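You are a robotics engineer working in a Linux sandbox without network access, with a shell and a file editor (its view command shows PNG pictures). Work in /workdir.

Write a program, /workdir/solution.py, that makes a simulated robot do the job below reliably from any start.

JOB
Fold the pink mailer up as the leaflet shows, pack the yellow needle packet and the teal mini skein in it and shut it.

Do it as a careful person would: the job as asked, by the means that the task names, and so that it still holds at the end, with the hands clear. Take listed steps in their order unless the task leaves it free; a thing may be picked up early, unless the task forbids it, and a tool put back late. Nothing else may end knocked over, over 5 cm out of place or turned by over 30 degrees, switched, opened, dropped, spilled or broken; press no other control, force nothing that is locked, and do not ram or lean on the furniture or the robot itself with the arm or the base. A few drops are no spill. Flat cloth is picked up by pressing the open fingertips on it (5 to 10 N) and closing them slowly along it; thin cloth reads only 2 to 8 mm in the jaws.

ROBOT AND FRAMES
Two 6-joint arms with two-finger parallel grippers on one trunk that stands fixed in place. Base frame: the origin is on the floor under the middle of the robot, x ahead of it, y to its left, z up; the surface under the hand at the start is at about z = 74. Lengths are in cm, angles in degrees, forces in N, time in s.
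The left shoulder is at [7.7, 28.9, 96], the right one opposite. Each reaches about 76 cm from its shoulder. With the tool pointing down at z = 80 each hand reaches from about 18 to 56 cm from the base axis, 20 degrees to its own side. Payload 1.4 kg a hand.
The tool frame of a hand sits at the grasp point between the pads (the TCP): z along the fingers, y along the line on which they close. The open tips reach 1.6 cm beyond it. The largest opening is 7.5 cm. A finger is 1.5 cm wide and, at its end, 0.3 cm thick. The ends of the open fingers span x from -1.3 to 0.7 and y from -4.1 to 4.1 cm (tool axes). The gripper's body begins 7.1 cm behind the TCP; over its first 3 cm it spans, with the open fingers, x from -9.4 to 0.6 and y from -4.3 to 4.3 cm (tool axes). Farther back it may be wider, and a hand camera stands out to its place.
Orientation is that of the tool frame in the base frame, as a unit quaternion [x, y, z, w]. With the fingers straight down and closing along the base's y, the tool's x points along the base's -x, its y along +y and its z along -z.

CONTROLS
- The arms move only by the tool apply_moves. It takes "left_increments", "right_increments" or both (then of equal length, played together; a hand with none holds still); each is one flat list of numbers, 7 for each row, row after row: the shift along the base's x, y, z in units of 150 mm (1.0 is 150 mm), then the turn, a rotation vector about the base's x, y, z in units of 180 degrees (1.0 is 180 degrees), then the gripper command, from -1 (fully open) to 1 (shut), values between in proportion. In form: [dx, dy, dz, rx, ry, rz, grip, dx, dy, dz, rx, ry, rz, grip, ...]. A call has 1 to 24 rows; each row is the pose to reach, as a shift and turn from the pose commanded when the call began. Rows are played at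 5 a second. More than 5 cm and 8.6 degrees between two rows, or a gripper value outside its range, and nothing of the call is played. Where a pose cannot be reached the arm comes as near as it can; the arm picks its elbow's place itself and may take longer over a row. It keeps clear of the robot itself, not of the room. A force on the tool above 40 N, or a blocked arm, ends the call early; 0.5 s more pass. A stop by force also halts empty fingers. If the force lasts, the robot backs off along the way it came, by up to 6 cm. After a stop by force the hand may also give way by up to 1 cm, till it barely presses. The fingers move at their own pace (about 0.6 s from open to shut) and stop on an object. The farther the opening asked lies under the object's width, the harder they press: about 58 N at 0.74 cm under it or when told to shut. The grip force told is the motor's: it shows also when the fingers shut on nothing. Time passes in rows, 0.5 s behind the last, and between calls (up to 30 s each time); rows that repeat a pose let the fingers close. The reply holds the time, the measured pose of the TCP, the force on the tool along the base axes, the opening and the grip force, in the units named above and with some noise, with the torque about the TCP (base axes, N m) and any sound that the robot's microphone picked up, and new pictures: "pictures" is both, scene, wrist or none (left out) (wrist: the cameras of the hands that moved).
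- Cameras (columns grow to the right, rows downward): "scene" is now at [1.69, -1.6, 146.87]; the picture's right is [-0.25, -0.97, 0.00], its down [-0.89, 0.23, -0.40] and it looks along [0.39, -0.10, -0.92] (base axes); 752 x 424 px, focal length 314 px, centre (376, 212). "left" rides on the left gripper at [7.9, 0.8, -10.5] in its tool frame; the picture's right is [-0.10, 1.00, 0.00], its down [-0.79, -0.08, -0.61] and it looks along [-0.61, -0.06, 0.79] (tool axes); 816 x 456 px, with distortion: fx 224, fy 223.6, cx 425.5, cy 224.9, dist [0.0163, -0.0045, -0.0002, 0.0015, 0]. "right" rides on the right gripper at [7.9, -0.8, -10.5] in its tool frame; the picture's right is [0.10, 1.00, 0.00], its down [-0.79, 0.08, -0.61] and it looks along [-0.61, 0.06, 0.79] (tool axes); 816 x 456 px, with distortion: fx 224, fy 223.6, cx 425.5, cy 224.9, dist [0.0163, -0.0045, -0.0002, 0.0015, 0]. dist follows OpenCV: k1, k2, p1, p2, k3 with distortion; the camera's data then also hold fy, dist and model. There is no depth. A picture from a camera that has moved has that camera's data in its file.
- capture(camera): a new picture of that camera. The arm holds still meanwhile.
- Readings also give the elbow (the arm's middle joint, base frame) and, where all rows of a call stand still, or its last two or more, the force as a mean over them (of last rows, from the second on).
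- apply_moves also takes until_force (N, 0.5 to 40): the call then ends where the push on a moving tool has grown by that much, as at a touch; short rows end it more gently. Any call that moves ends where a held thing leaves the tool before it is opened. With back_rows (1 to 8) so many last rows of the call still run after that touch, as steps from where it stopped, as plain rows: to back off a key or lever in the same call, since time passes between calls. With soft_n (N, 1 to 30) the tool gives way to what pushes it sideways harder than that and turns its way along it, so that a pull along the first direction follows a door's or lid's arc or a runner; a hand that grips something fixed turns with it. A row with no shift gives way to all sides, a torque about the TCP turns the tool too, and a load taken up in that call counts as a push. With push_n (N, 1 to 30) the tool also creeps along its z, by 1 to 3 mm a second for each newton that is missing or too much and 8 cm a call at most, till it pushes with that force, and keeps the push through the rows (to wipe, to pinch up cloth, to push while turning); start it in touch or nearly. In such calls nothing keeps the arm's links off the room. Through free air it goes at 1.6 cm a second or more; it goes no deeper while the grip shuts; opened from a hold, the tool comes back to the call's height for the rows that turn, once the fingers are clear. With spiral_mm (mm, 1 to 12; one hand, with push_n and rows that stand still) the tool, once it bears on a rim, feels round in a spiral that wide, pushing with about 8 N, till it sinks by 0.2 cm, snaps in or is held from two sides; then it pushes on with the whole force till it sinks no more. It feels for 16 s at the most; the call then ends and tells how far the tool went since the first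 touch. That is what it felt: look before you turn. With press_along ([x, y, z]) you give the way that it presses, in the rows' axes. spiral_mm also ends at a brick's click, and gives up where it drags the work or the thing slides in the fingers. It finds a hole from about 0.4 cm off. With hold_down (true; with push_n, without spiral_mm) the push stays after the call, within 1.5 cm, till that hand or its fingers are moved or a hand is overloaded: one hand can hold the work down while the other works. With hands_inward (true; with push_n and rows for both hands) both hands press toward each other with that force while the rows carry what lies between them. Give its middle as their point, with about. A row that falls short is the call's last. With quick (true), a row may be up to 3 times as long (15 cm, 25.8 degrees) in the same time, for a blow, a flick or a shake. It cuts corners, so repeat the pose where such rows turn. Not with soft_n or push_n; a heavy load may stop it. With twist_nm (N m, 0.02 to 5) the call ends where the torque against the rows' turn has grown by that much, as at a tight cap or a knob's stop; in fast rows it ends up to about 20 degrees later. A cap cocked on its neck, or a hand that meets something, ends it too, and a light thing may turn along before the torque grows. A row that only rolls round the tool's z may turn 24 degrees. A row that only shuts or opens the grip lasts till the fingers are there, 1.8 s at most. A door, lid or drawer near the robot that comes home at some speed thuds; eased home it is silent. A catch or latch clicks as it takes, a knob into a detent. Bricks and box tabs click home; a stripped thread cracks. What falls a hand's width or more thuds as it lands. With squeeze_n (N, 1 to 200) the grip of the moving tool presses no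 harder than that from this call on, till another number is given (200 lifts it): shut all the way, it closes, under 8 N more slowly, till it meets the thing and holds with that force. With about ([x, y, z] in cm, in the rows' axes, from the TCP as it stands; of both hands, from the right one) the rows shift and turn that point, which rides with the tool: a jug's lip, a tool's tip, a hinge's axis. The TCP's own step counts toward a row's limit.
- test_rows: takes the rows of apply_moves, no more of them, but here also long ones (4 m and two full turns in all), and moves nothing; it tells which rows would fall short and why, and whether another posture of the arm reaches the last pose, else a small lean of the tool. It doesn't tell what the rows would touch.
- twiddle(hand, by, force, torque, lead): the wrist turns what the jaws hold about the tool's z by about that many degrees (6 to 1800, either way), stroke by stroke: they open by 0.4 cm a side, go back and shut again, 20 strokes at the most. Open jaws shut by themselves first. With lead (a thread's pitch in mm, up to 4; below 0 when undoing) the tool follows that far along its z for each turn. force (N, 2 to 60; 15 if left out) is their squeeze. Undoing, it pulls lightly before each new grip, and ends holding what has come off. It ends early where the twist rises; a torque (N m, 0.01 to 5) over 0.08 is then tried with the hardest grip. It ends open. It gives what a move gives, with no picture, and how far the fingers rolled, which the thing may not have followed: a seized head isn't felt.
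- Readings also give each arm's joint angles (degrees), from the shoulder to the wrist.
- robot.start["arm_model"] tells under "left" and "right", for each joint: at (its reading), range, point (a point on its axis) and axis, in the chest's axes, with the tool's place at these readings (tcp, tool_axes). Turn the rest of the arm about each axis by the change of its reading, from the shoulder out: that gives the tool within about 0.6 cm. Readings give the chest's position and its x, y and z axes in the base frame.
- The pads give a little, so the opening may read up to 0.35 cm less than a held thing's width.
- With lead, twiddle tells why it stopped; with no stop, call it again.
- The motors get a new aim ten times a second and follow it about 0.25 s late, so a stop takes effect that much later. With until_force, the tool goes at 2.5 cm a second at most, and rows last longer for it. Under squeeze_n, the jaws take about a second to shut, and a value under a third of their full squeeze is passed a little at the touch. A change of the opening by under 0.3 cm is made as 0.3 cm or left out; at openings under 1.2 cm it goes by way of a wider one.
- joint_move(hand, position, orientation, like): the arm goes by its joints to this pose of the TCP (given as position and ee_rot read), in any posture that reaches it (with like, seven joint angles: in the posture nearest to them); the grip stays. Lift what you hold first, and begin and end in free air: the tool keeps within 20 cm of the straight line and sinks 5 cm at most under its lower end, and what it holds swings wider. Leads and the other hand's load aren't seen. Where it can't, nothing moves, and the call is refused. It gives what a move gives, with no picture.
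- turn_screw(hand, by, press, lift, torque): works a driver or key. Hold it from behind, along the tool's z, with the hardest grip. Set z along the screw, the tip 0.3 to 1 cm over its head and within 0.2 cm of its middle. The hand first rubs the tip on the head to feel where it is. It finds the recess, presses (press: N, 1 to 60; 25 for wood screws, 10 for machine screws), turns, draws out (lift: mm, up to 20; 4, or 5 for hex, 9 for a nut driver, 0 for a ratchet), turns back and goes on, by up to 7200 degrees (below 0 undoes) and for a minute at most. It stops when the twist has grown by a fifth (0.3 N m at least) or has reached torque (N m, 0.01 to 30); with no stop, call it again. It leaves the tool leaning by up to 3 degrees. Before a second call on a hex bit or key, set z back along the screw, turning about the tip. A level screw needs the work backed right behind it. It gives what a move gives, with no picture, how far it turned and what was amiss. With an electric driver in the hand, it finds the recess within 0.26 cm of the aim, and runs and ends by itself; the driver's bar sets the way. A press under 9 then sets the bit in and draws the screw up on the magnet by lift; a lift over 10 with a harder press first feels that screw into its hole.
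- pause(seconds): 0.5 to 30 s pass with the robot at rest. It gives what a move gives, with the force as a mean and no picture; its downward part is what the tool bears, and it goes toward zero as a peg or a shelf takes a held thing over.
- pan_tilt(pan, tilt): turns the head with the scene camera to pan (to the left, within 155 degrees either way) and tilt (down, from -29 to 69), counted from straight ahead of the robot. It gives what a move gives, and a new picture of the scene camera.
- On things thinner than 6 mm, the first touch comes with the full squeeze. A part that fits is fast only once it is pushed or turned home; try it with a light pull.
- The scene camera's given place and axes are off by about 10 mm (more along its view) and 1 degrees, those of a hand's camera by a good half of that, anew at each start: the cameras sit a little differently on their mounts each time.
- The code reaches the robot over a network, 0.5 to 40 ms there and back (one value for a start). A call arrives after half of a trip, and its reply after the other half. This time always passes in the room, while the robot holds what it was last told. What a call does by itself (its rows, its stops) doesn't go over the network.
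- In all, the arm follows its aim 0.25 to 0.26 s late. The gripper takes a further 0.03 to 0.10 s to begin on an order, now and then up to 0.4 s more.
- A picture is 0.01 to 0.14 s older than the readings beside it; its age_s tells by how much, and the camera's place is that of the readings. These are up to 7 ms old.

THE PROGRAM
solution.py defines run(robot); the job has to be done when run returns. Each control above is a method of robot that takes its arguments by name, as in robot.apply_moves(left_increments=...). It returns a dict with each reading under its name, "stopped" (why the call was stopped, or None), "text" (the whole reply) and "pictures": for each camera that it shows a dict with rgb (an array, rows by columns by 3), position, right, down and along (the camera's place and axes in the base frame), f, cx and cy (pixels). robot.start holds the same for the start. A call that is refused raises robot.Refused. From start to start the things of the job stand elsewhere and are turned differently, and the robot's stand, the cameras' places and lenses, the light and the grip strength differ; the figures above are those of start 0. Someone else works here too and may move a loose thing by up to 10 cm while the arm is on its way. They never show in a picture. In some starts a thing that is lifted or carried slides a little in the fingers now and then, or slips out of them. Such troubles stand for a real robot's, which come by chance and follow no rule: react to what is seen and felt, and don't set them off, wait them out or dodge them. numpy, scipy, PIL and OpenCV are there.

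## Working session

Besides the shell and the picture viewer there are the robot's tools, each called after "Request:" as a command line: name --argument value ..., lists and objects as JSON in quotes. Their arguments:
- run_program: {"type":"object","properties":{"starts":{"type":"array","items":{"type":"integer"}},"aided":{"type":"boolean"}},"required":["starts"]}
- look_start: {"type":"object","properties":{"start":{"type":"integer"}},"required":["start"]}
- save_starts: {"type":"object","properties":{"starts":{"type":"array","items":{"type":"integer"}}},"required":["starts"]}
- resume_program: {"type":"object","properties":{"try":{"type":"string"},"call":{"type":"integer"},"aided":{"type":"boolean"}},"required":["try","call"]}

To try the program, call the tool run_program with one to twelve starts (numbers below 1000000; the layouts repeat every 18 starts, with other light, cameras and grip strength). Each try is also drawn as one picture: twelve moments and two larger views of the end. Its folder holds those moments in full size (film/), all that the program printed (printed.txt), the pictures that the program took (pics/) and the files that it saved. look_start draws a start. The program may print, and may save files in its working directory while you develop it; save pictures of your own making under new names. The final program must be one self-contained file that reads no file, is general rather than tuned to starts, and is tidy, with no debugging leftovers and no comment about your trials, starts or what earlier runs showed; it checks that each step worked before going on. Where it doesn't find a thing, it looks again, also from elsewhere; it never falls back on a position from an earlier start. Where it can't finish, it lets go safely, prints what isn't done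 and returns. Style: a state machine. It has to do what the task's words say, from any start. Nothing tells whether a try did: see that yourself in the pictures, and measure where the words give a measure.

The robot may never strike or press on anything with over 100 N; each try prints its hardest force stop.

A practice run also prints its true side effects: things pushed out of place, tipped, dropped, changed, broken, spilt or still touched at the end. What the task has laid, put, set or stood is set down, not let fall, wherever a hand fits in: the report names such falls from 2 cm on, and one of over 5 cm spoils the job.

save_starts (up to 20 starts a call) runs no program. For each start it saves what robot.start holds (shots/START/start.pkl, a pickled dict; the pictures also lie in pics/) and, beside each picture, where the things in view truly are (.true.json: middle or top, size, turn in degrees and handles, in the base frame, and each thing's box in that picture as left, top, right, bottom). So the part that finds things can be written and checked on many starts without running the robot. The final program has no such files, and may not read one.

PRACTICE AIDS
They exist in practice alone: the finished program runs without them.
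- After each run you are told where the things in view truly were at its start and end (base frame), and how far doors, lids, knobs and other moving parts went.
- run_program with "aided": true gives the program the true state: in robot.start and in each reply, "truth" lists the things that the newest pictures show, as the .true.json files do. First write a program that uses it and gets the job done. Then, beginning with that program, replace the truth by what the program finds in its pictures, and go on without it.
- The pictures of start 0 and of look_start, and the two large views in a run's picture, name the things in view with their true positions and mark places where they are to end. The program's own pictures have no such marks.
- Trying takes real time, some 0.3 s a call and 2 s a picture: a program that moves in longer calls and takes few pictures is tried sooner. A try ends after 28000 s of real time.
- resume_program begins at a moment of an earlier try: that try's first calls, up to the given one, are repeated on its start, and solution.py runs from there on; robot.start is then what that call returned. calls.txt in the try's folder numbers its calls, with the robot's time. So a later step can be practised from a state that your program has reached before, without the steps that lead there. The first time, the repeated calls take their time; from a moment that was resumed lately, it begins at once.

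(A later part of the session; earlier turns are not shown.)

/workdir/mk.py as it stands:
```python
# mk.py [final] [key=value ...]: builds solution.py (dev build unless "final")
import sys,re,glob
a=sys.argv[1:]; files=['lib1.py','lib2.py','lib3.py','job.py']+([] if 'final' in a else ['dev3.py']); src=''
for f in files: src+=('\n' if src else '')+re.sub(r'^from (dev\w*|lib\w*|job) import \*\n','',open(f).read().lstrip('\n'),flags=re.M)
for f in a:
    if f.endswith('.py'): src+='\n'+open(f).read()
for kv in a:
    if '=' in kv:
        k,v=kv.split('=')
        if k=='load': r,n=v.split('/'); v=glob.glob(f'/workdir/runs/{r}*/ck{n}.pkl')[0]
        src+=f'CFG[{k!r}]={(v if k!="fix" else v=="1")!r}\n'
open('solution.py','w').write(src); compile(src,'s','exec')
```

```bash
cd /workdir && cat lib3.py dev3.py; cat exp/sab1.py
```

```text
from lib2 import *

# ---------------------------------------------------------------- moving

TIP = np.array([0.1, 0., 1.6])
HAND_CORNERS = np.array([[x, y, z] for x, z in ((.6, -6.3), (-9.4, -6.3), (-9.4, -9.5), (10.4, -10.4), (10.4, -13.3))
                         for y in ((-1.5, 1.5) if x > 1 else (-4.3, 4.3))])
FRICTION = np.array([.06, .3, .3, .65, .55, .8])
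STIFFNESS = np.array([240., 380., 380., 15., 15., 13.])


class Trouble(Exception):
    """A step of the job cannot be done as planned."""


def attitude(yaw=0., inward=0., ahead=0.):
    """The right hand's orientation in the mailer frame: turned about itself (0: camera to the front,
    90: camera outward), then with the tips leaning inward, then with the tips leaning toward the lid."""
    return turn(0, ahead) @ turn(1, inward) @ turn(2, 90 + yaw) @ DOWN


def fingertip(finger, width):
    """The end of the right hand's inner (1) or outer (-1) finger, in the tool frame."""
    return TIP + [0, finger * (width / 2 + .15), 0]


def clears_stand(side, q):
    """Whether the hand keeps off the robot's own stand at these joint readings."""
    p, R = forward(side, q)
    x, _, z = (p + HAND_CORNERS @ R.T).T
    return np.all((x > 17) | (z > 89.5))


class Pose:
    """A true pose of the TCP in the base frame, the opening, and the force that a point of the hand shall exert."""

    def __init__(self, p, R, width=None, force=None, tip=TIP):
        self.p, self.R, self.width, self.tip = np.array(p, float), R, width, tip
        self.force = np.zeros(3) if force is None else np.array(force, float)

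    def toward(self, other, part):
        return Pose(self.p + part * (other.p - self.p), spin(part * between(self.R, other.R)) @ self.R,
                    self.width + part * (other.width - self.width), self.force + part * (other.force - self.force),
                    self.tip + part * (other.tip - self.tip))

    def moved(self, shift=(0, 0, 0), width=None, force=None):
        return Pose(self.p + shift, self.R, width, force, self.tip)


class Arm:
    """What one arm was last told, and how its joints' friction is being made up for."""

    def __init__(self, side, reading):
        self.sent = read_pose(reading, side)
        self.joints = inverse(side, *self.sent)
        self.lead, self.in_step = np.zeros(6), True
        self.aim = Pose(*self.sent, reading[side + '_grip_width'])


class Rig:
    """The robot, driven in true poses: readings and commands pass through the belief's calibration."""

    def __init__(self, robot):
        self.robot, self.reading, self.belief = robot, robot.start, Belief()
        self.arms, self.gains, self.swaying = {side: Arm(side, robot.start) for side in SIGN}, {}, False

    def call(self, control, **arguments):
        try:
            reply = getattr(self.robot, control)(**arguments)
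        except self.robot.Refused as refusal:
            raise Trouble(str(refusal)) from refusal
        if 'left_position' in reply:
            self.reading = reply
        self.swaying = control in ('apply_moves', 'joint_move')
        return reply

    def view(self, camera):
        if self.swaying:
            self.wait(.5)
        picture = self.call('capture', camera=camera)['pictures'][camera]
        if camera not in self.gains:
            self.gains[camera] = white_balance(picture['rgb'])
        return View(camera, picture, self.reading, self.gains[camera])

    def wait(self, seconds):
        self.call('pause', seconds=seconds)

    def joints_read(self, side):
        q = inverse(side, *read_pose(self.reading, side))
        return np.delete(self.reading[side + '_joint angles'], 2) if q is None else q

    def joints_for(self, side, pose):
        q = inverse(side, pose.p - self.belief.x[Belief.SHIFT[side]], pose.R)
        return None if q is None else q - self.belief.x[Belief.OFFSETS[side]]

    def pose_at(self, side, q):
        p, R = forward(side, q + self.belief.x[Belief.OFFSETS[side]])
        return Pose(p + self.belief.x[Belief.SHIFT[side]], R)

    def pose(self, side):
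        return self.pose_at(side, self.joints_read(side))

    def on(self, side, point, R, width=None, force=(0, 0, 0), tip=TIP):
        """The pose that puts a hand's tip on a point of the mailer frame; for the left hand all is mirrored."""
        origin, frame = self.belief.frame()
        frame, mirror = frame * [-SIGN[side], 1, 1], np.array([1, -SIGN[side], 1])
        return Pose(origin + frame @ (point - R @ tip), frame @ R * mirror, width, frame @ force, tip * mirror)

    def joints_near(self, side, pose):
        """Joint angles for the pose, leant about its tip as little as it takes to stay in reach and off the stand."""
        axes = unit(np.cross(pose.p - [6, 30 * SIGN[side], 0], [0, 0, 1])), np.array([0, 1., 0])
        for lean, axis in itertools.product(np.arange(0, 16, .5), axes):
            R = spin(lean * axis) @ pose.R
            q = self.joints_for(side, Pose(pose.p + (pose.R - R) @ pose.tip, R))
            if q is not None and q[2] > 32 and clears_stand(side, q):
                return q
        raise Trouble(f'the {side} arm cannot reach {np.round(pose.p)}')

    def command(self, side, pose):
        """The pose to send so that the arm gets to this true pose in spite of friction, and exerts its force."""
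        arm, q = self.arms[side], self.joints_near(side, pose)
        if pose.force[2] > -8:
            arm.lead = np.clip(arm.lead + 8 * (q - arm.joints), -FRICTION, FRICTION)
        arm.joints, arm.aim = q, pose
        p, R, points, axes = chain(side, q)
        torque = np.cross(axes, p + R @ pose.tip - points) @ pose.force / 100
        q = q + arm.lead + np.degrees(torque / STIFFNESS)
        return forward(side, np.clip(q, JOINT_LOW + .5, JOINT_HIGH - .5))

    def move(self, step=3., squeeze=None, carrying=False, **paths):
        """Plays the hands' lists of poses together, at so many cm a row."""
        paths = {side: path if isinstance(path, list) else [path] for side, path in paths.items()}
        rows = []
        for k in range(max(map(len, paths.values()))):
            legs, count = {}, 1
            for side, path in paths.items():
                start, goal = self.arms[side].aim, path[min(k, len(path) - 1)]
                goal = Pose(goal.p, goal.R, start.width if goal.width is None else goal.width, goal.force, goal.tip)
                legs[side] = start, goal
                count = max(count, np.linalg.norm(goal.p - start.p) / step, abs(goal.width - start.width) / (2 * step),
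                            np.linalg.norm(goal.force - start.force) / min(3., 6. * step),
                            np.linalg.norm(between(start.R, goal.R)) / min(7., 6. * step),
                            abs(self.joints_near(side, goal) - self.arms[side].joints)[2] / (3.3 * step))
            count = int(np.ceil(count - 1e-6))
            for j in range(1, count + 1):
                poses = {side: start.toward(goal, j / count) for side, (start, goal) in legs.items()}
                rows.append({side: Pose(*self.command(side, pose), pose.width) for side, pose in poses.items()})
        self.play(rows, squeeze, carrying)

    def short_rows(self, rows, gently):
        """The rows, with more between them where a step would be too long."""
        last, short = {side: Pose(*self.arms[side].sent, row.width) for side, row in rows[0].items()}, []
        for row in rows:
            shift, angle = (.25, 1.2) if gently and not short else (4.8, 8.4)
            count = int(max(max(np.linalg.norm(row[s].p - last[s].p) / shift,
                                np.linalg.norm(between(last[s].R, row[s].R)) / angle) for s in row)) + 1
            short += [{s: last[s].toward(row[s], j / count) for s in row} for j in range(1, count + 1)]
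            last = row
        return short

    def play(self, rows, squeeze, carrying):
        """Sends the rows. Card that slides out from between the fingers ends a call, but not the move."""
        stops, stopped = 0, None
        while rows:
            rows, arguments = self.short_rows(rows, bool(stopped)), {'squeeze_n': squeeze} if squeeze else {}
            batch, rows = rows[:24], rows[24:]
            for side in batch[0]:
                p, R = self.arms[side].sent
                arguments[side + '_increments'] = [
                    float(value) for row in batch for value in
                    (*(row[side].p - p) / 15, *between(R, row[side].R) / 180, np.clip(1 - row[side].width / 3.75, -1, 1))]
            reply = self.call('apply_moves', **arguments)
            stopped = reply['stopped'] or ''.join(re.findall('.*out of reach.*', reply['text']))
            for side, row in batch[-1].items():
                self.arms[side].sent = row.p, row.R
            if stopped:
                for arm in self.arms.values():
                    arm.in_step = False
                stops, slid, number = stops + 1, 'left the tool' in stopped, re.search(r'row (\d+)', stopped)
                if carrying or not slid or stops > 8:
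                    for side in SIGN:
                        self.forget_command(side)
                    raise Trouble(stopped)
                holding = {side: Pose(*arm.sent, arm.aim.width) for side, arm in self.arms.items()}
                rows = [{**holding, **row} for row in batch[int(number[1]) - 1 if number else 0:] + rows]
                for side, arm in self.arms.items():
                    arm.sent = read_pose(self.reading, side)

    def forget_command(self, side):
        """Takes up the arm where it stands, after a move that ended early."""
        arm, width = self.arms[side], self.arms[side].aim.width
        arm.sent, arm.joints, arm.aim = read_pose(self.reading, side), self.joints_read(side), self.pose(side)
        arm.lead, arm.aim.width = np.zeros(6), width

    def get_in_step(self, side):
        """After a stop the robot's own command is not known exactly: tells it anew, in free air."""
        arm = self.arms[side]
        if not arm.in_step:
            p, R = arm.sent
            self.call('joint_move', hand=side, position=p.tolist(), orientation=Rot.from_matrix(R).as_quat().tolist(),
                      like=list(self.reading[side + '_joint angles']))
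            arm.in_step = True

    def miss(self, side):
        now, aim = self.pose(side), self.arms[side].aim
        return now.p + now.R @ TIP - aim.p - aim.R @ TIP
from job import *
import pickle, time, sys, copy, traceback
np.set_printoptions(precision=1,suppress=True,linewidth=200)
def short(n): return n.replace('pink mailer ','').replace(' wall','').replace('lid wing','wing').replace('tuck ','')
AB={n:(''.join(w[0] for w in n.split()).upper() if ' ' in n else n) for n in PANELS}
CFG=dict(fix=True,load=None,until=None,tries=9,split=None,live=None)
class Done(Exception): pass
class DevJob(Job):
    def __init__(s,robot):
        super().__init__(robot); s.n=0; s.truth={}; s.log=[]; s.shots=[]; s.looks=[]; s.state=None; s.note(robot.start); s.out=open('log.txt','w'); s.rows=[]
    def note(s,r):
        for t in r.get('truth') or []: s.truth[short(t['name'])]=dict(t,n=s.n)
    def tang(s): return np.array([s.truth.get(n,{}).get('now',0.) for n in PANELS])
    def fresh(s): return np.array([s.truth.get(n,{}).get('n',-9)>=s.n-2 for n in PANELS])
    def tpose(s): m=s.truth.get('pink mailer'); return np.array([*m['centre'][:2],m['yaw']]) if m else np.zeros(3)
    def say(s,*a): print(*a,file=s.out,flush=True)
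    def command(s,side,pose):
        s.rows.append((side,pose.p,pose.R,pose.width)); return super().command(side,pose)
    def play(s,rows,squeeze,carrying):
        n=int(CFG['split']) if CFG['split'] and len(rows)>12 else len(rows)
        for k in range(0,len(rows),n): super().play(rows[k:k+n],squeeze,carrying)
    def call(s,control,**a):
        r=super().call(control,**a); s.n+=1; s.note(r); f=sys._getframe(1)
        while f.f_code.co_name in('play','move','wait','view','call','attempt'): f=f.f_back
        tag=f'{f.f_code.co_name}:{f.f_lineno-f.f_code.co_firstlineno}'
        if control=='capture':
            pic=r['pictures'][a['camera']]; s.shots.append(dict(n=s.n,tag=tag,camera=a['camera'],pic={k:v for k,v in pic.items() if k!='rgb'},key=int(np.asarray(pic['rgb'])[::7,::7].sum()),reading={k:v for k,v in s.reading.items() if k.startswith(('left','right'))},tpose=s.tpose(),tang=s.tang(),fresh=s.fresh(),x=s.belief.x.copy(),items={k:t for k,t in s.truth.items() if 'skein' in k or 'packet' in k})); return r
        o,F=s.belief.frame(); A=s.tang(); last=s.log[-1]['ang'] if s.log else 0*A; hs=[h for h in SIGN if h+'_increments' in a]; w=[]
        for h in hs:
            P=s.pose(h); aim=s.arms[h].aim; w.append(f"{h[0].upper()}{F.T@(P.p+P.R@aim.tip-o)} e{F.T@(P.p+P.R@aim.tip-aim.p-aim.R@aim.tip)} f{(F.T@r[h+'_force']).round().astype(int)} w{r[h+'_grip_width']:.1f}")
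        m=s.truth.get('pink mailer',{}); moved=not s.log or abs(s.tpose()-s.log[-1]['pose']).max()>.25 or m.get('tilt')
        extra=[l[:70] for l in r['text'].split('\n') if l and 'allow a turn' not in l and not l.startswith(('stops so far','left_','right_','time_s','chest','head pan','scene'))]
        if tag.startswith(('press_tabs','bear:')):
            h=s.state[1]; extra.append('tab'+str(np.round(side_wall_point([A[PANEL[h+' '+k]] for k in('outer','top','inner')],6.34)[0][[0,2]]*100).astype(int)))
        if tag.startswith('bend_wing'):
            h=s.state[1]; P=s.pose(h); t=P.p+P.R@(fingertip(-1,r[h+'_grip_width'])*[1,-SIGN[h],1]); tp=s.tpose(); t=turn(2,tp[2]).T@(t-[*tp[:2],TABLE]); Rr,sh=fold(A); k=PANEL['lid']; t=Rr[k].T@(t-sh[k])
            extra.append('r%.1f a%.0f s%.1f'%(np.hypot(abs(t[0])-8.2,t[2]),np.degrees(np.arctan2(t[2],abs(t[0])-8.2)),t[1]-12.21))
        for l in r['text'].split('\n'):
            if 'leant' in l or 'out of reach' in l: s.say('  !',s.n,tag,l)
        if not(control=='pause' and a['seconds']<1): s.say(re.sub(r' +',' ',f" {s.n} {tag} {' '.join(w)} {(str(s.tpose())+(' t%d'%m['tilt'] if m.get('tilt') else '')) if moved else ''} "+' '.join(f'{AB[n]}={A[i]:.0f}' for n,i in PANEL.items() if abs(A[i]-last[i])>=1)+' '+' | '.join(extra)).replace('[ ','['))
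        s.log.append(dict(n=s.n,tag=tag,state=s.state,pose=s.tpose(),ang=A,frame=(o,F),rows=s.rows,hands={h:(s.pose(h).p,s.pose(h).R,s.reading[h+'_grip_width']) for h in SIGN})); s.rows=[]
        return r
    def compare(s,kind):
        B=s.belief; e=B.x[B.POSE][[0,1,5]]-s.tpose(); e[2]=wrap(e[2]); A=s.tang(); d=(B.x[B.ANGLES]-A)*s.fresh()
        if not s.truth: s.say(' ',kind,B.x[B.POSE][[0,1,5]],' '.join(f'{AB[n]}={B.angle(n):.0f}' for n in PANELS if abs(B.angle(n))>1),s.items); return
        lim=np.array([25 if 'ear' in n or 'top' in n or 'inner' in n else 5 for n in PANELS]); bad=np.hypot(*e[:2])>1.5 or abs(e[2])>4 or np.any(abs(d)>lim)
        it=''
        for n,p in s.items.items():
            t=[t for k,t in s.truth.items() if n in k]
            if t and kind=='review':
                ei=p-[*t[0]['centre'][:2],t[0]['yaw']]; ei[2]=wrap(2*ei[2])/2
                if abs(ei/[2,2,20]).max()>1: it+=f' {n}{ei}'
        s.say(re.sub(r' +',' ',f"  {'BAD ' if bad else ''}{kind} err{e} "+' '.join(f'{AB[n]}={B.angle(n):.0f}/{A[i]:.0f}' for n,i in PANEL.items() if abs(d[i])>=2.5 and B.spread(n)>.1)+it))
        if bad and CFG['fix']:
            if np.hypot(*e[:2])>1.5 or abs(e[2])>4: B.place(*s.tpose(),.5,1)
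            for n,i in PANEL.items():
                if abs(d[i])>lim[i]: B.expect(n,A[i],2)
    def record(s,kind,f):
        d=dict(kind=kind,state=s.state,x=s.belief.x.copy(),cov=s.belief.cov.copy(),outcomes=s.outcomes,first=len(s.shots),locked=set(s.locked),items=dict(s.items)); s.looks.append(d); t=time.process_time()
        try: f()
        finally: d.update(last=len(s.shots),after=s.belief.x.copy(),cpu=time.process_time()-t,gains=s.gains)
        s.compare(kind)
    def review(s): s.record('review',super().review)
    def glance(s,side):
        s.record('glance',lambda:Job.glance(s,side))
        if CFG['live']: s.call('capture',camera='scene')
    def calibrate(s): s.record('calibrate',super().calibrate); s.say('  offsets',s.belief.x[:12],'flat',s.flat_x,'near',s.near_edge)
    def step(s,state):
        s.state=state; s.tries[state]-=1; s.save(); s.tries[state]+=1
        if state[0]==CFG['until'] or s.tries[state]>int(CFG['tries']) and state[0] not in('align','search'): raise Done
        s.say(f'== {s.n}',*state,s.tpose(),' '.join(f'{AB[n]}={a:.0f}' for n,a in zip(PANELS,s.tang()) if abs(a)>=1 and not(abs(a-90)<5 and n.split()[0] in s.locked and 'wing' not in n)),f"t={s.reading['time_s']:.0f}")
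        super().step(state)
    def save(s):
        d={k:v for k,v in s.__dict__.items() if k not in('robot','reading','out','log','shots','looks','rows','belief','arms')}
        pickle.dump((d,s.belief.x,s.belief.cov,{h:(a.sent,a.joints,a.lead,(a.aim.p,a.aim.R,a.aim.width,a.aim.force)) for h,a in s.arms.items()}),open(f'ck{s.n}.pkl','wb'))
    def load(s,path):
        d,s.belief.x,s.belief.cov,arms=pickle.load(open(path,'rb')); t=s.truth; s.__dict__.update(d); s.truth.update(t); s.tries=collections.Counter(s.tries)
        for h,t in arms.items(): a=s.arms[h]; a.sent,a.joints,a.lead=t[:3]; a.aim=Pose(*t[3])
def run(robot):
    global print
    g=DevJob(robot); import builtins
    def print(*a,**k):
        if 'file' in k: return builtins.print(*a,**k)
        builtins.print(*[str(x)[:100] for x in a],file=g.out,flush=True); builtins.print(*[str(x)[:90] for x in a])
    if CFG['load']: g.load(CFG['load'])
    try: g.run()
    except Done: pass
    except Exception: print('CRASH',traceback.format_exc()[-600:]); g.say(traceback.format_exc())
    g.say('== end',g.n,g.tpose(),' '.join(f'{AB[n]}={a:.0f}' for n,a in zip(PANELS,g.tang())),f"t={g.reading['time_s']:.0f} cpu={time.process_time():.0f}")
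    pickle.dump(dict(log=g.log,shots=g.shots,looks=g.looks),open('data.pkl','wb'))
_pt=DevJob.press_tabs
def press_tabs(s,side):
    if s.tries['roll_side',side]==1:
        def palm(width,height=0.): return s.on(side,(min(9.65-width/2,9),-3.3,7.3+height),attitude(0,0,48),tip=PALM).moved(width=width)
        s.move(step=1,squeeze=200,**{side:palm(3.7,.6)})
        if side=='right':
            s.move(step=.4,**{side:palm(0,.3)}); s.wait(20); s.move(step=1,squeeze=200,**{side:[palm(1.5,.3),palm(2.6,1)]})
        s.move(**{side:palm(2.6,7)})
    else: _pt(s,side)
DevJob.press_tabs=press_tabs
```

```bash
cd /workdir && python3 mk.py fix=0 && tail -3 solution.py && cat sm.sh
```

```text
    g.say('== end',g.n,g.tpose(),' '.join(f'{AB[n]}={a:.0f}' for n,a in zip(PANELS,g.tang())),f"t={g.reading['time_s']:.0f} cpu={time.process_time():.0f}")
    pickle.dump(dict(log=g.log,shots=g.shots,looks=g.looks),open('data.pkl','wb'))
CFG['fix']=False
#!/bin/bash
# sm.sh RUN...: only what is out of the ordinary (repeated states, troubles, BAD estimates), plus the last line
for d in $(for r in "$@"; do ls -d runs/$r*; done); do echo "#### $d"; python3 - $d/log.txt <<'P'
import sys,re,os
L=[re.sub(r' +',' ',re.sub(r' t=\d+','',l.rstrip())).replace('[ ','[') for l in open(sys.argv[1]) if not re.match(r' \d',l)]
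B=[]
for l in L:
    if l.startswith('=='): B.append([l])
    elif B and not(l.startswith(' glance') or l.startswith(' calibrate')): B[-1].append(l)
key=lambda b:re.sub(r'^== \d+ ([^\[]*)\[.*',r'\1',b[0]).strip()
keys=[key(b) for b in B]; out=[]
for b,k in zip(B,keys):
    odd=os.environ.get('ALL') or keys.count(k)>1 and k!='align' or any(re.search('BAD|cut short|!|CRASH|Not done|Could not',l) for l in b[1:]) or b is B[-1]
    if odd: out.append('\n'+' '.join(b).replace('== ','').replace(' review err',' ~').replace('the force on the tool passed its limit at','')[:int(os.environ.get('W',230))]+'\n')
    else: out.append(b[0].split()[1]+':'+k[:4]+k.partition(' ')[2][:1]+' ')
print(''.join(out).replace('\n\n','\n').strip())
P
done
```

Request:
run_program --starts '[36,37,38,39]' --aided true

```text
start 36: the program ran to its end; ended at 954 s after 460 calls; force stops 0; side effects: none; picture: runs/085_start36/film.png
truly, at the start (base frame, cm): pink mailer middle [27.7, -2.9, 74.1], turned -114.0 degrees; yellow needle packet middle [43.3, -32.3, 74.8], turned 119.0 degrees; pink mailer inside top [28.0, -3.0, 74.3], turned -114.0 degrees; teal mini skein middle [28.7, 20.0, 75.7], turned -19.0 degrees; pink mailer left wall top middle [34.3, 11.7, 74.1], turned to -0.0 degrees (shut 90.0, open 0.0); pink mailer left outer wall middle [32.8, 8.5, 74.1], turned to -0.0 degrees (shut 90.0, open 0.0); pink mailer left inner wall middle [35.7, 14.8, 74.1], turned to -0.0 degrees (shut 90.0, open 0.0); pink mailer left front ear middle [24.3, 11.4, 74.1], turned to -0.0 degrees (shut 90.0, open 0.0); pink mailer left back ear middle [40.6, 4.0, 74.1], turned to 0.0 degrees (shut 90.0, open 0.0); pink mailer front wall middle [19.4, 0.9, 74.1], turned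 to 0.0 degrees (shut 90.0, open 0.0); pink mailer back wall middle [35.9, -6.6, 74.1], turned to -0.0 degrees (shut 90.0, open 0.0); pink mailer right back ear middle [31.0, -17.1, 74.1], turned to 0.0 degrees (shut 90.0, open 0.0); pink mailer right lid wing middle [39.7, -19.9, 74.1], turned to 0.0 degrees (shut 90.0, open 0.0); pink mailer left lid wing middle [48.4, -0.7, 74.1], turned to 0.0 degrees (shut 90.0, open 0.0); pink mailer right wall top middle [21.0, -17.4, 74.1], turned to 0.0 degrees (shut 90.0, open 0.0); pink mailer right inner wall middle [19.6, -20.6, 74.1], turned to 0.0 degrees (shut 90.0, open 0.0)
truly, at the end (base frame, cm): pink mailer right wall top middle [35.4, -9.0, 80.5], turned to 89.4 degrees (shut 90.0, open 0.0); pink mailer left wall top middle [35.6, 9.1, 80.5], turned to 90.0 degrees (shut 90.0, open 0.0); pink mailer right outer wall middle [35.4, -9.3, 77.3], turned to 89.6 degrees (shut 90.0, open 0.0); pink mailer left outer wall middle [35.6, 9.4, 77.3], turned to 89.6 degrees (shut 90.0, open 0.0); pink mailer right lid wing middle [35.5, -8.2, 77.9], turned to 89.1 degrees (shut 90.0, open 0.0); pink mailer right inner wall middle [35.4, -8.6, 77.4], turned to 90.0 degrees (shut 90.0, open 0.0); pink mailer left lid wing middle [35.7, 8.2, 77.9], turned to 91.1 degrees (shut 90.0, open 0.0); pink mailer left inner wall middle [35.6, 8.7, 77.4], turned to 89.4 degrees (shut 90.0, open 0.0); pink mailer lid middle [35.6, 0.1, 80.2], turned to 91.3 degrees (shut 90.0, open 0.0); pink mailer front wall middle [29.6, 0.1, 77.3], turned to 89.3 degrees (shut 90.0, open 0.0); pink mailer tuck flap middle [29.9, 0.1, 77.2], turned to 88.2 degrees (shut 90.0, open 0.0); pink mailer back wall middle [41.4, 0.0, 77.3], turned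 to 91.0 degrees (shut 90.0, open 0.0); mailer leaflet middle [72.1, -6.1, 87.3], turned -92.0 degrees
truly, parts that move: pink mailer left wall top turns from 90 (shut) to 0 (open) degrees: -0 at the start, -1.3 to 98.3 on the way, 90 at the end; pink mailer left outer wall turns from 90 (shut) to 0 (open) degrees: -0 at the start, -0.2 to 90 on the way, 89.6 at the end; pink mailer left inner wall turns from 90 (shut) to 0 (open) degrees: -0 at the start, -0 to 109.4 on the way, 89.4 at the end; pink mailer left front ear turns from 90 (shut) to 0 (open) degrees: -0 at the start, -15.7 to 144.7 on the way, 89.5 at the end; pink mailer left back ear turns from 90 (shut) to 0 (open) degrees: 0 at the start, -1.1 to 139.9 on the way, 89.5 at the end; pink mailer front wall turns from 90 (shut) to 0 (open) degrees: 0 at the start, 0 to 142.1 on the way, 89.3 at the end; pink mailer back wall turns from 90 (shut) to 0 (open) degrees: -0 at the start, -0.1 to 141.1 on the way, 91 at the end; pink mailer right back ear turns from 90 (shut) to 0 (open) degrees: 0 at the start, -8.4 to 141.2 on the way, 89.5 at the end
Done: the mailer is folded, packed and shut.

start 37: the program ran to its end; ended at 964 s after 468 calls; force stops 0; side effects: none; picture: runs/085_start37/film.png
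truly, at the start (base frame, cm): pink mailer middle [26.3, -0.5, 74.1], turned -117.0 degrees; yellow needle packet middle [25.5, -37.2, 74.8], turned 64.0 degrees; pink mailer inside top [26.7, -0.7, 74.3], turned -117.0 degrees; teal mini skein middle [29.9, 27.1, 75.7], turned -49.0 degrees; pink mailer left outer wall middle [32.0, 10.6, 74.1], turned to -0.0 degrees (shut 90.0, open 0.0); pink mailer right lid wing middle [37.6, -18.1, 74.1], turned to 0.0 degrees (shut 90.0, open 0.0); pink mailer left back ear middle [39.6, 5.8, 74.1], turned to 0.0 degrees (shut 90.0, open 0.0); pink mailer left wall top middle [33.6, 13.7, 74.1], turned to 0.0 degrees (shut 90.0, open 0.0); pink mailer right back ear middle [29.0, -14.9, 74.1], turned to 0.0 degrees (shut 90.0, open 0.0); pink mailer left inner wall middle [35.2, 16.8, 74.1], turned to 0.0 degrees (shut 90.0, open 0.0); pink mailer left front ear middle [23.7, 13.9, 74.1], turned to -0.0 degrees (shut 90.0, open 0.0); pink mailer back wall middle [34.4, -4.6, 74.1], turned to -0.0 degrees (shut 90.0, open 0.0); pink mailer front wall middle [18.3, 3.6, 74.1], turned to 0.0 degrees (shut 90.0, open 0.0); pink mailer right wall top middle [19.1, -14.7, 74.1], turned to 0.0 degrees (shut 90.0, open 0.0); pink mailer lid middle [42.3, -8.7, 74.1], turned to -0.0 degrees (shut 90.0, open 0.0); pink mailer right outer wall middle [20.6, -11.6, 74.1], turned to -0.0 degrees (shut 90.0, open 0.0)
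truly, at the end (base frame, cm): pink mailer right wall top middle [35.8, -9.1, 80.5], turned to 89.9 degrees (shut 90.0, open 0.0); pink mailer left wall top middle [36.4, 8.9, 80.4], turned to 92.0 degrees (shut 90.0, open 0.0); pink mailer right outer wall middle [35.8, -9.5, 77.3], turned to 89.6 degrees (shut 90.0, open 0.0); pink mailer right lid wing middle [35.9, -8.3, 77.9], turned to 89.2 degrees (shut 90.0, open 0.0); pink mailer right inner wall middle [35.8, -8.7, 77.4], turned to 89.4 degrees (shut 90.0, open 0.0); pink mailer left outer wall middle [36.4, 9.2, 77.3], turned to 89.6 degrees (shut 90.0, open 0.0); pink mailer left inner wall middle [36.4, 8.5, 77.3], turned to 87.3 degrees (shut 90.0, open 0.0); pink mailer left lid wing middle [36.5, 8.0, 77.9], turned to 93.1 degrees (shut 90.0, open 0.0); pink mailer lid middle [36.2, -0.1, 80.2], turned to 91.3 degrees (shut 90.0, open 0.0); pink mailer front wall middle [30.2, 0.1, 77.3], turned to 89.3 degrees (shut 90.0, open 0.0); pink mailer tuck flap middle [30.5, 0.1, 77.2], turned to 88.3 degrees (shut 90.0, open 0.0); pink mailer back wall middle [42.0, -0.3, 77.3], turned to 91.0 degrees (shut 90.0, open 0.0); mailer leaflet middle [71.4, 7.7, 87.3], turned -86.0 degrees
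truly, parts that move: pink mailer left outer wall turns from 90 (shut) to 0 (open) degrees: -0 at the start, -0.3 to 90.3 on the way, 89.6 at the end; pink mailer right lid wing turns from 90 (shut) to 0 (open) degrees: 0 at the start, 0 to 149 on the way, 89.2 at the end; pink mailer left back ear turns from 90 (shut) to 0 (open) degrees: 0 at the start, -1.1 to 140.7 on the way, 89.5 at the end; pink mailer left wall top turns from 90 (shut) to 0 (open) degrees: 0 at the start, -1.2 to 98.5 on the way, 92 at the end; pink mailer right back ear turns from 90 (shut) to 0 (open) degrees: 0 at the start, -12.8 to 138.9 on the way, 89.5 at the end; pink mailer left inner wall turns from 90 (shut) to 0 (open) degrees: 0 at the start, 0 to 105 on the way, 87.3 at the end; pink mailer left front ear turns from 90 (shut) to 0 (open) degrees: -0 at the start, -2 to 144.7 on the way, 89.5 at the end; pink mailer back wall turns from 90 (shut) to 0 (open) degrees: -0 at the start, -0.1 to 142 on the way, 91 at the end
Done: the mailer is folded, packed and shut.

start 38: the program ran to its end; ended at 1053 s after 523 calls; force stops 0; side effects: none; picture: runs/085_start38/film.png
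truly, at the start (base frame, cm): pink mailer middle [41.0, -11.4, 74.1], turned 11.0 degrees; yellow needle packet middle [42.4, -32.3, 74.8], turned 80.0 degrees; pink mailer inside top [40.9, -11.0, 74.3], turned 11.0 degrees; teal mini skein middle [51.5, 20.5, 75.7], turned -47.0 degrees; pink mailer left front ear middle [31.3, -22.4, 74.1], turned to -0.0 degrees (shut 90.0, open 0.0); pink mailer left outer wall middle [28.7, -13.8, 74.1], turned to -0.0 degrees (shut 90.0, open 0.0); pink mailer left wall top middle [25.3, -14.5, 74.1], turned to 0.0 degrees (shut 90.0, open 0.0); pink mailer front wall middle [42.7, -20.3, 74.1], turned to 0.0 degrees (shut 90.0, open 0.0); pink mailer left inner wall middle [21.9, -15.1, 74.1], turned to 0.0 degrees (shut 90.0, open 0.0); pink mailer left back ear middle [27.8, -4.9, 74.1], turned to 0.0 degrees (shut 90.0, open 0.0); pink mailer back wall middle [39.2, -2.5, 74.1], turned to -0.0 degrees (shut 90.0, open 0.0); pink mailer right front ear middle [54.1, -17.9, 74.1], turned to -0.0 degrees (shut 90.0, open 0.0); pink mailer right outer wall middle [53.2, -9.0, 74.1], turned to -0.0 degrees (shut 90.0, open 0.0); pink mailer tuck flap middle [35.9, 14.6, 74.1], turned to -0.0 degrees (shut 90.0, open 0.0); pink mailer left lid wing middle [27.1, 4.2, 74.1], turned to 0.0 degrees (shut 90.0, open 0.0); pink mailer right wall top middle [56.6, -8.3, 74.1], turned to 0.0 degrees (shut 90.0, open 0.0)
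truly, at the end (base frame, cm): pink mailer right wall top middle [35.9, -8.8, 80.5], turned to 89.7 degrees (shut 90.0, open 0.0); pink mailer left wall top middle [36.1, 9.3, 80.4], turned to 90.9 degrees (shut 90.0, open 0.0); pink mailer right outer wall middle [35.9, -9.1, 77.3], turned to 89.6 degrees (shut 90.0, open 0.0); pink mailer left outer wall middle [36.1, 9.6, 77.3], turned to 89.6 degrees (shut 90.0, open 0.0); pink mailer right lid wing middle [36.0, -7.9, 77.9], turned to 90.8 degrees (shut 90.0, open 0.0); pink mailer right inner wall middle [35.9, -8.4, 77.4], turned to 89.6 degrees (shut 90.0, open 0.0); pink mailer left lid wing middle [36.2, 8.4, 77.9], turned to 90.4 degrees (shut 90.0, open 0.0); pink mailer left inner wall middle [36.1, 8.9, 77.3], turned to 88.5 degrees (shut 90.0, open 0.0); pink mailer lid middle [36.0, 0.2, 80.2], turned to 91.5 degrees (shut 90.0, open 0.0); pink mailer front wall middle [30.0, 0.3, 77.3], turned to 89.3 degrees (shut 90.0, open 0.0); pink mailer tuck flap middle [30.4, 0.3, 77.2], turned to 88.1 degrees (shut 90.0, open 0.0)
truly, parts that move: pink mailer left front ear turns from 90 (shut) to 0 (open) degrees: -0 at the start, -8.5 to 138 on the way, 89.5 at the end; pink mailer left outer wall turns from 90 (shut) to 0 (open) degrees: -0 at the start, -0.3 to 90.4 on the way, 89.6 at the end; pink mailer left wall top turns from 90 (shut) to 0 (open) degrees: 0 at the start, -1.2 to 98.3 on the way, 90.9 at the end; pink mailer front wall turns from 90 (shut) to 0 (open) degrees: 0 at the start, 0 to 139 on the way, 89.3 at the end; pink mailer left inner wall turns from 90 (shut) to 0 (open) degrees: 0 at the start, 0 to 109.4 on the way, 88.5 at the end; pink mailer left back ear turns from 90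 (shut) to 0 (open) degrees: 0 at the start, -1.1 to 138.1 on the way, 89.5 at the end; pink mailer back wall turns from 90 (shut) to 0 (open) degrees: -0 at the start, -0.1 to 141.3 on the way, 90.8 at the end; pink mailer right front ear turns from 90 (shut) to 0 (open) degrees: -0 at the start, -8.5 to 146.7 on the way, 89.5 at the end
Done: the mailer is folded, packed and shut.

start 39: the program ran to its end; ended at 971 s after 484 calls; force stops 0; side effects: none; picture: runs/085_start39/film.png
truly, at the start (base frame, cm): pink mailer middle [33.8, 5.9, 74.1], turned -65.0 degrees; yellow needle packet middle [36.6, -28.6, 74.8], turned 156.0 degrees; pink mailer inside top [34.2, 6.1, 74.3], turned -65.0 degrees; teal mini skein middle [24.3, 29.6, 75.7], turned 22.0 degrees; pink mailer left back ear middle [36.9, 20.2, 74.1], turned to 0.0 degrees (shut 90.0, open 0.0); pink mailer left wall top middle [27.0, 20.4, 74.1], turned to 0.0 degrees (shut 90.0, open 0.0); pink mailer left outer wall middle [28.5, 17.2, 74.1], turned to -0.0 degrees (shut 90.0, open 0.0); pink mailer left inner wall middle [25.5, 23.5, 74.1], turned to 0.0 degrees (shut 90.0, open 0.0); pink mailer left lid wing middle [45.6, 23.1, 74.1], turned to 0.0 degrees (shut 90.0, open 0.0); pink mailer right front ear middle [30.7, -8.4, 74.1], turned to -0.0 degrees (shut 90.0, open 0.0); pink mailer front wall middle [25.6, 2.1, 74.1], turned to 0.0 degrees (shut 90.0, open 0.0); pink mailer left front ear middle [20.8, 12.6, 74.1], turned to -0.0 degrees (shut 90.0, open 0.0); pink mailer back wall middle [42.0, 9.7, 74.1], turned to -0.0 degrees (shut 90.0, open 0.0); pink mailer right outer wall middle [39.1, -5.4, 74.1], turned to -0.0 degrees (shut 90.0, open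 0.0); pink mailer lid middle [50.0, 13.5, 74.1], turned to -0.0 degrees (shut 90.0, open 0.0); pink mailer right wall top middle [40.6, -8.6, 74.1], turned to 0.0 degrees (shut 90.0, open 0.0)
truly, at the end (base frame, cm): pink mailer right wall top middle [35.4, -8.7, 80.5], turned to 88.3 degrees (shut 90.0, open 0.0); pink mailer left wall top middle [35.8, 9.3, 80.5], turned to 89.9 degrees (shut 90.0, open 0.0); pink mailer right outer wall middle [35.4, -9.1, 77.3], turned to 89.6 degrees (shut 90.0, open 0.0); pink mailer right lid wing middle [35.5, -7.9, 77.9], turned to 89.2 degrees (shut 90.0, open 0.0); pink mailer left outer wall middle [35.8, 9.6, 77.3], turned to 89.6 degrees (shut 90.0, open 0.0); pink mailer right inner wall middle [35.4, -8.3, 77.4], turned to 91.1 degrees (shut 90.0, open 0.0); pink mailer left lid wing middle [35.8, 8.4, 77.9], turned to 91.3 degrees (shut 90.0, open 0.0); pink mailer left inner wall middle [35.7, 8.9, 77.4], turned to 89.4 degrees (shut 90.0, open 0.0); pink mailer lid middle [35.6, 0.3, 80.3], turned to 90.5 degrees (shut 90.0, open 0.0); pink mailer tuck flap middle [29.9, 0.4, 77.3], turned to 89.1 degrees (shut 90.0, open 0.0); pink mailer front wall middle [29.6, 0.4, 77.3], turned to 89.2 degrees (shut 90.0, open 0.0); pink mailer back wall middle [41.4, 0.2, 77.3], turned to 91.2 degrees (shut 90.0, open 0.0)
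truly, parts that move: pink mailer left back ear turns from 90 (shut) to 0 (open) degrees: 0 at the start, -1.1 to 138.9 on the way, 89.5 at the end; pink mailer left wall top turns from 90 (shut) to 0 (open) degrees: 0 at the start, -1.2 to 98.3 on the way, 89.9 at the end; pink mailer left outer wall turns from 90 (shut) to 0 (open) degrees: -0 at the start, -0.2 to 89.9 on the way, 89.6 at the end; pink mailer left inner wall turns from 90 (shut) to 0 (open) degrees: 0 at the start, 0 to 107.9 on the way, 89.4 at the end; pink mailer left lid wing turns from 90 (shut) to 0 (open) degrees: 0 at the start, 0 to 153.1 on the way, 91.3 at the end; pink mailer right front ear turns from 90 (shut) to 0 (open) degrees: -0 at the start, -6.7 to 145 on the way, 89.5 at the end; pink mailer front wall turns from 90 (shut) to 0 (open) degrees: 0 at the start, 0 to 138.1 on the way, 89.2 at the end; pink mailer left front ear turns from 90 (shut) to 0 (open) degrees: -0 at the start, -6.7 to 140.8 on the way, 89.5 at the end
pack packet was cut short: the packet is no longer where it was
Done: the mailer is folded, packed and shut.
```

```bash
cd /workdir && ./sm.sh 085
```

```text
#### runs/085_start36
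0:expl 5:cali 49:parks 65:parkp 81:alig 94:lift 126:set_ 143:rais 177:foldr 203:foldl 228:squa 240:rollr 288:rolll 337:bend 
361 bend_wing right [35.8 0.1 -89. ] front=90 back=91 lid=-9 flap=64 RW=15  BAD ~[0.6 0.1 -0.6] RW=97/89
384 bend_wing left [35.7 0.1 -89. ] front=90 back=89 lid=-12 flap=63 RW=89  BAD glance err[0.5 0.1 -0.4] RW=97/89  BAD glance err[0.3 0. -0.5] RW=97/89  BAD ~[0.6 0. -0.3] RW=95/89
407 pack skein [35.6 0.2 -89. ] front=90 back=89 lid=-10 flap=63 RW=89 LW=91  BAD glance err[0.6 0. -0.2] RW=95/89  ~[0.6 0.1 -0.4]
426:packp 445:shut 
end 460 [35.5 0.1 -91. ] base=0 front=89 back=91 lid=91 flap=88 RFE=90 RBE=90 RO=90 RT=89 RI=90 RW=89 LFE=90 LBE=90 LO=90 LT=90 LI=89 LW=91 cpu=22
#### runs/085_start37
0:expl 5:cali 49:parks 65:parkp 81:alig 94:lift 122:set_ 139:rais 174:foldr 199:foldl 225:squa 237:rollr 291:rolll 342:bend 366:bendr 389:bendl 412:packs 431:packp 450:shut 
end 468 [36.1 -0.1 -92. ] base=0 front=89 back=91 lid=91 flap=88 RFE=90 RBE=90 RO=90 RT=90 RI=89 RW=89 LFE=90 LBE=90 LO=90 LT=92 LI=87 LW=93 cpu=23
#### runs/085_start38
0:expl 5:cali 49:parks 65:parkp 81:alig 94:alig 107:alig 120:alig 133:lift 163:set_ 180:rais 215:foldr 241:foldl 266:squa 278:rollr 328:rolll 377:bend 
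401 bend_wing right [36.7 0.1 -89. ] front=90 back=91 lid=-8 flap=62 RW=15  ~[-0.1 0.1 -0.5]
424 bend_wing right [36.6 -0.1 -90. ] front=90 back=89 lid=-9 flap=62 RW=75  ~[-0.1 -0.1 -0.6]
447:bendl 470:packs 489:packp 508:shut 
end 523 [36. 0.2 -91. ] base=0 front=89 back=91 lid=92 flap=88 RFE=90 RBE=90 RO=90 RT=90 RI=90 RW=91 LFE=90 LBE=90 LO=90 LT=91 LI=88 LW=90 cpu=26
#### runs/085_start39
0:expl 5:cali 49:parks 65:parkp 81:alig 94:alig 107:lift 138:set_ 155:rais 190:foldr 215:foldl 240:squa 252:rollr 301:rolll 350:bend 374:bendr 397:bendl 420:packs 
439 pack packet [36.1 0.4 -90. ] front=90 back=89 lid=-11 flap=62 RW=89 LW=91 pack packet was cut short: the packet is no longer where it was  ~[0.3 -0.3 0.3]
450 pack packet [36.1 0.4 -90. ] front=90 back=89 lid=-11 flap=62 RW=89 LW=91  ~[0.3 -0.3 0.4]
468:shut 
end 484 [35.6 0.3 -91. ] base=0 front=89 back=91 lid=90 flap=89 RFE=90 RBE=90 RO=90 RT=88 RI=91 RW=89 LFE=90 LBE=90 LO=90 LT=90 LI=89 LW=91 cpu=24
```

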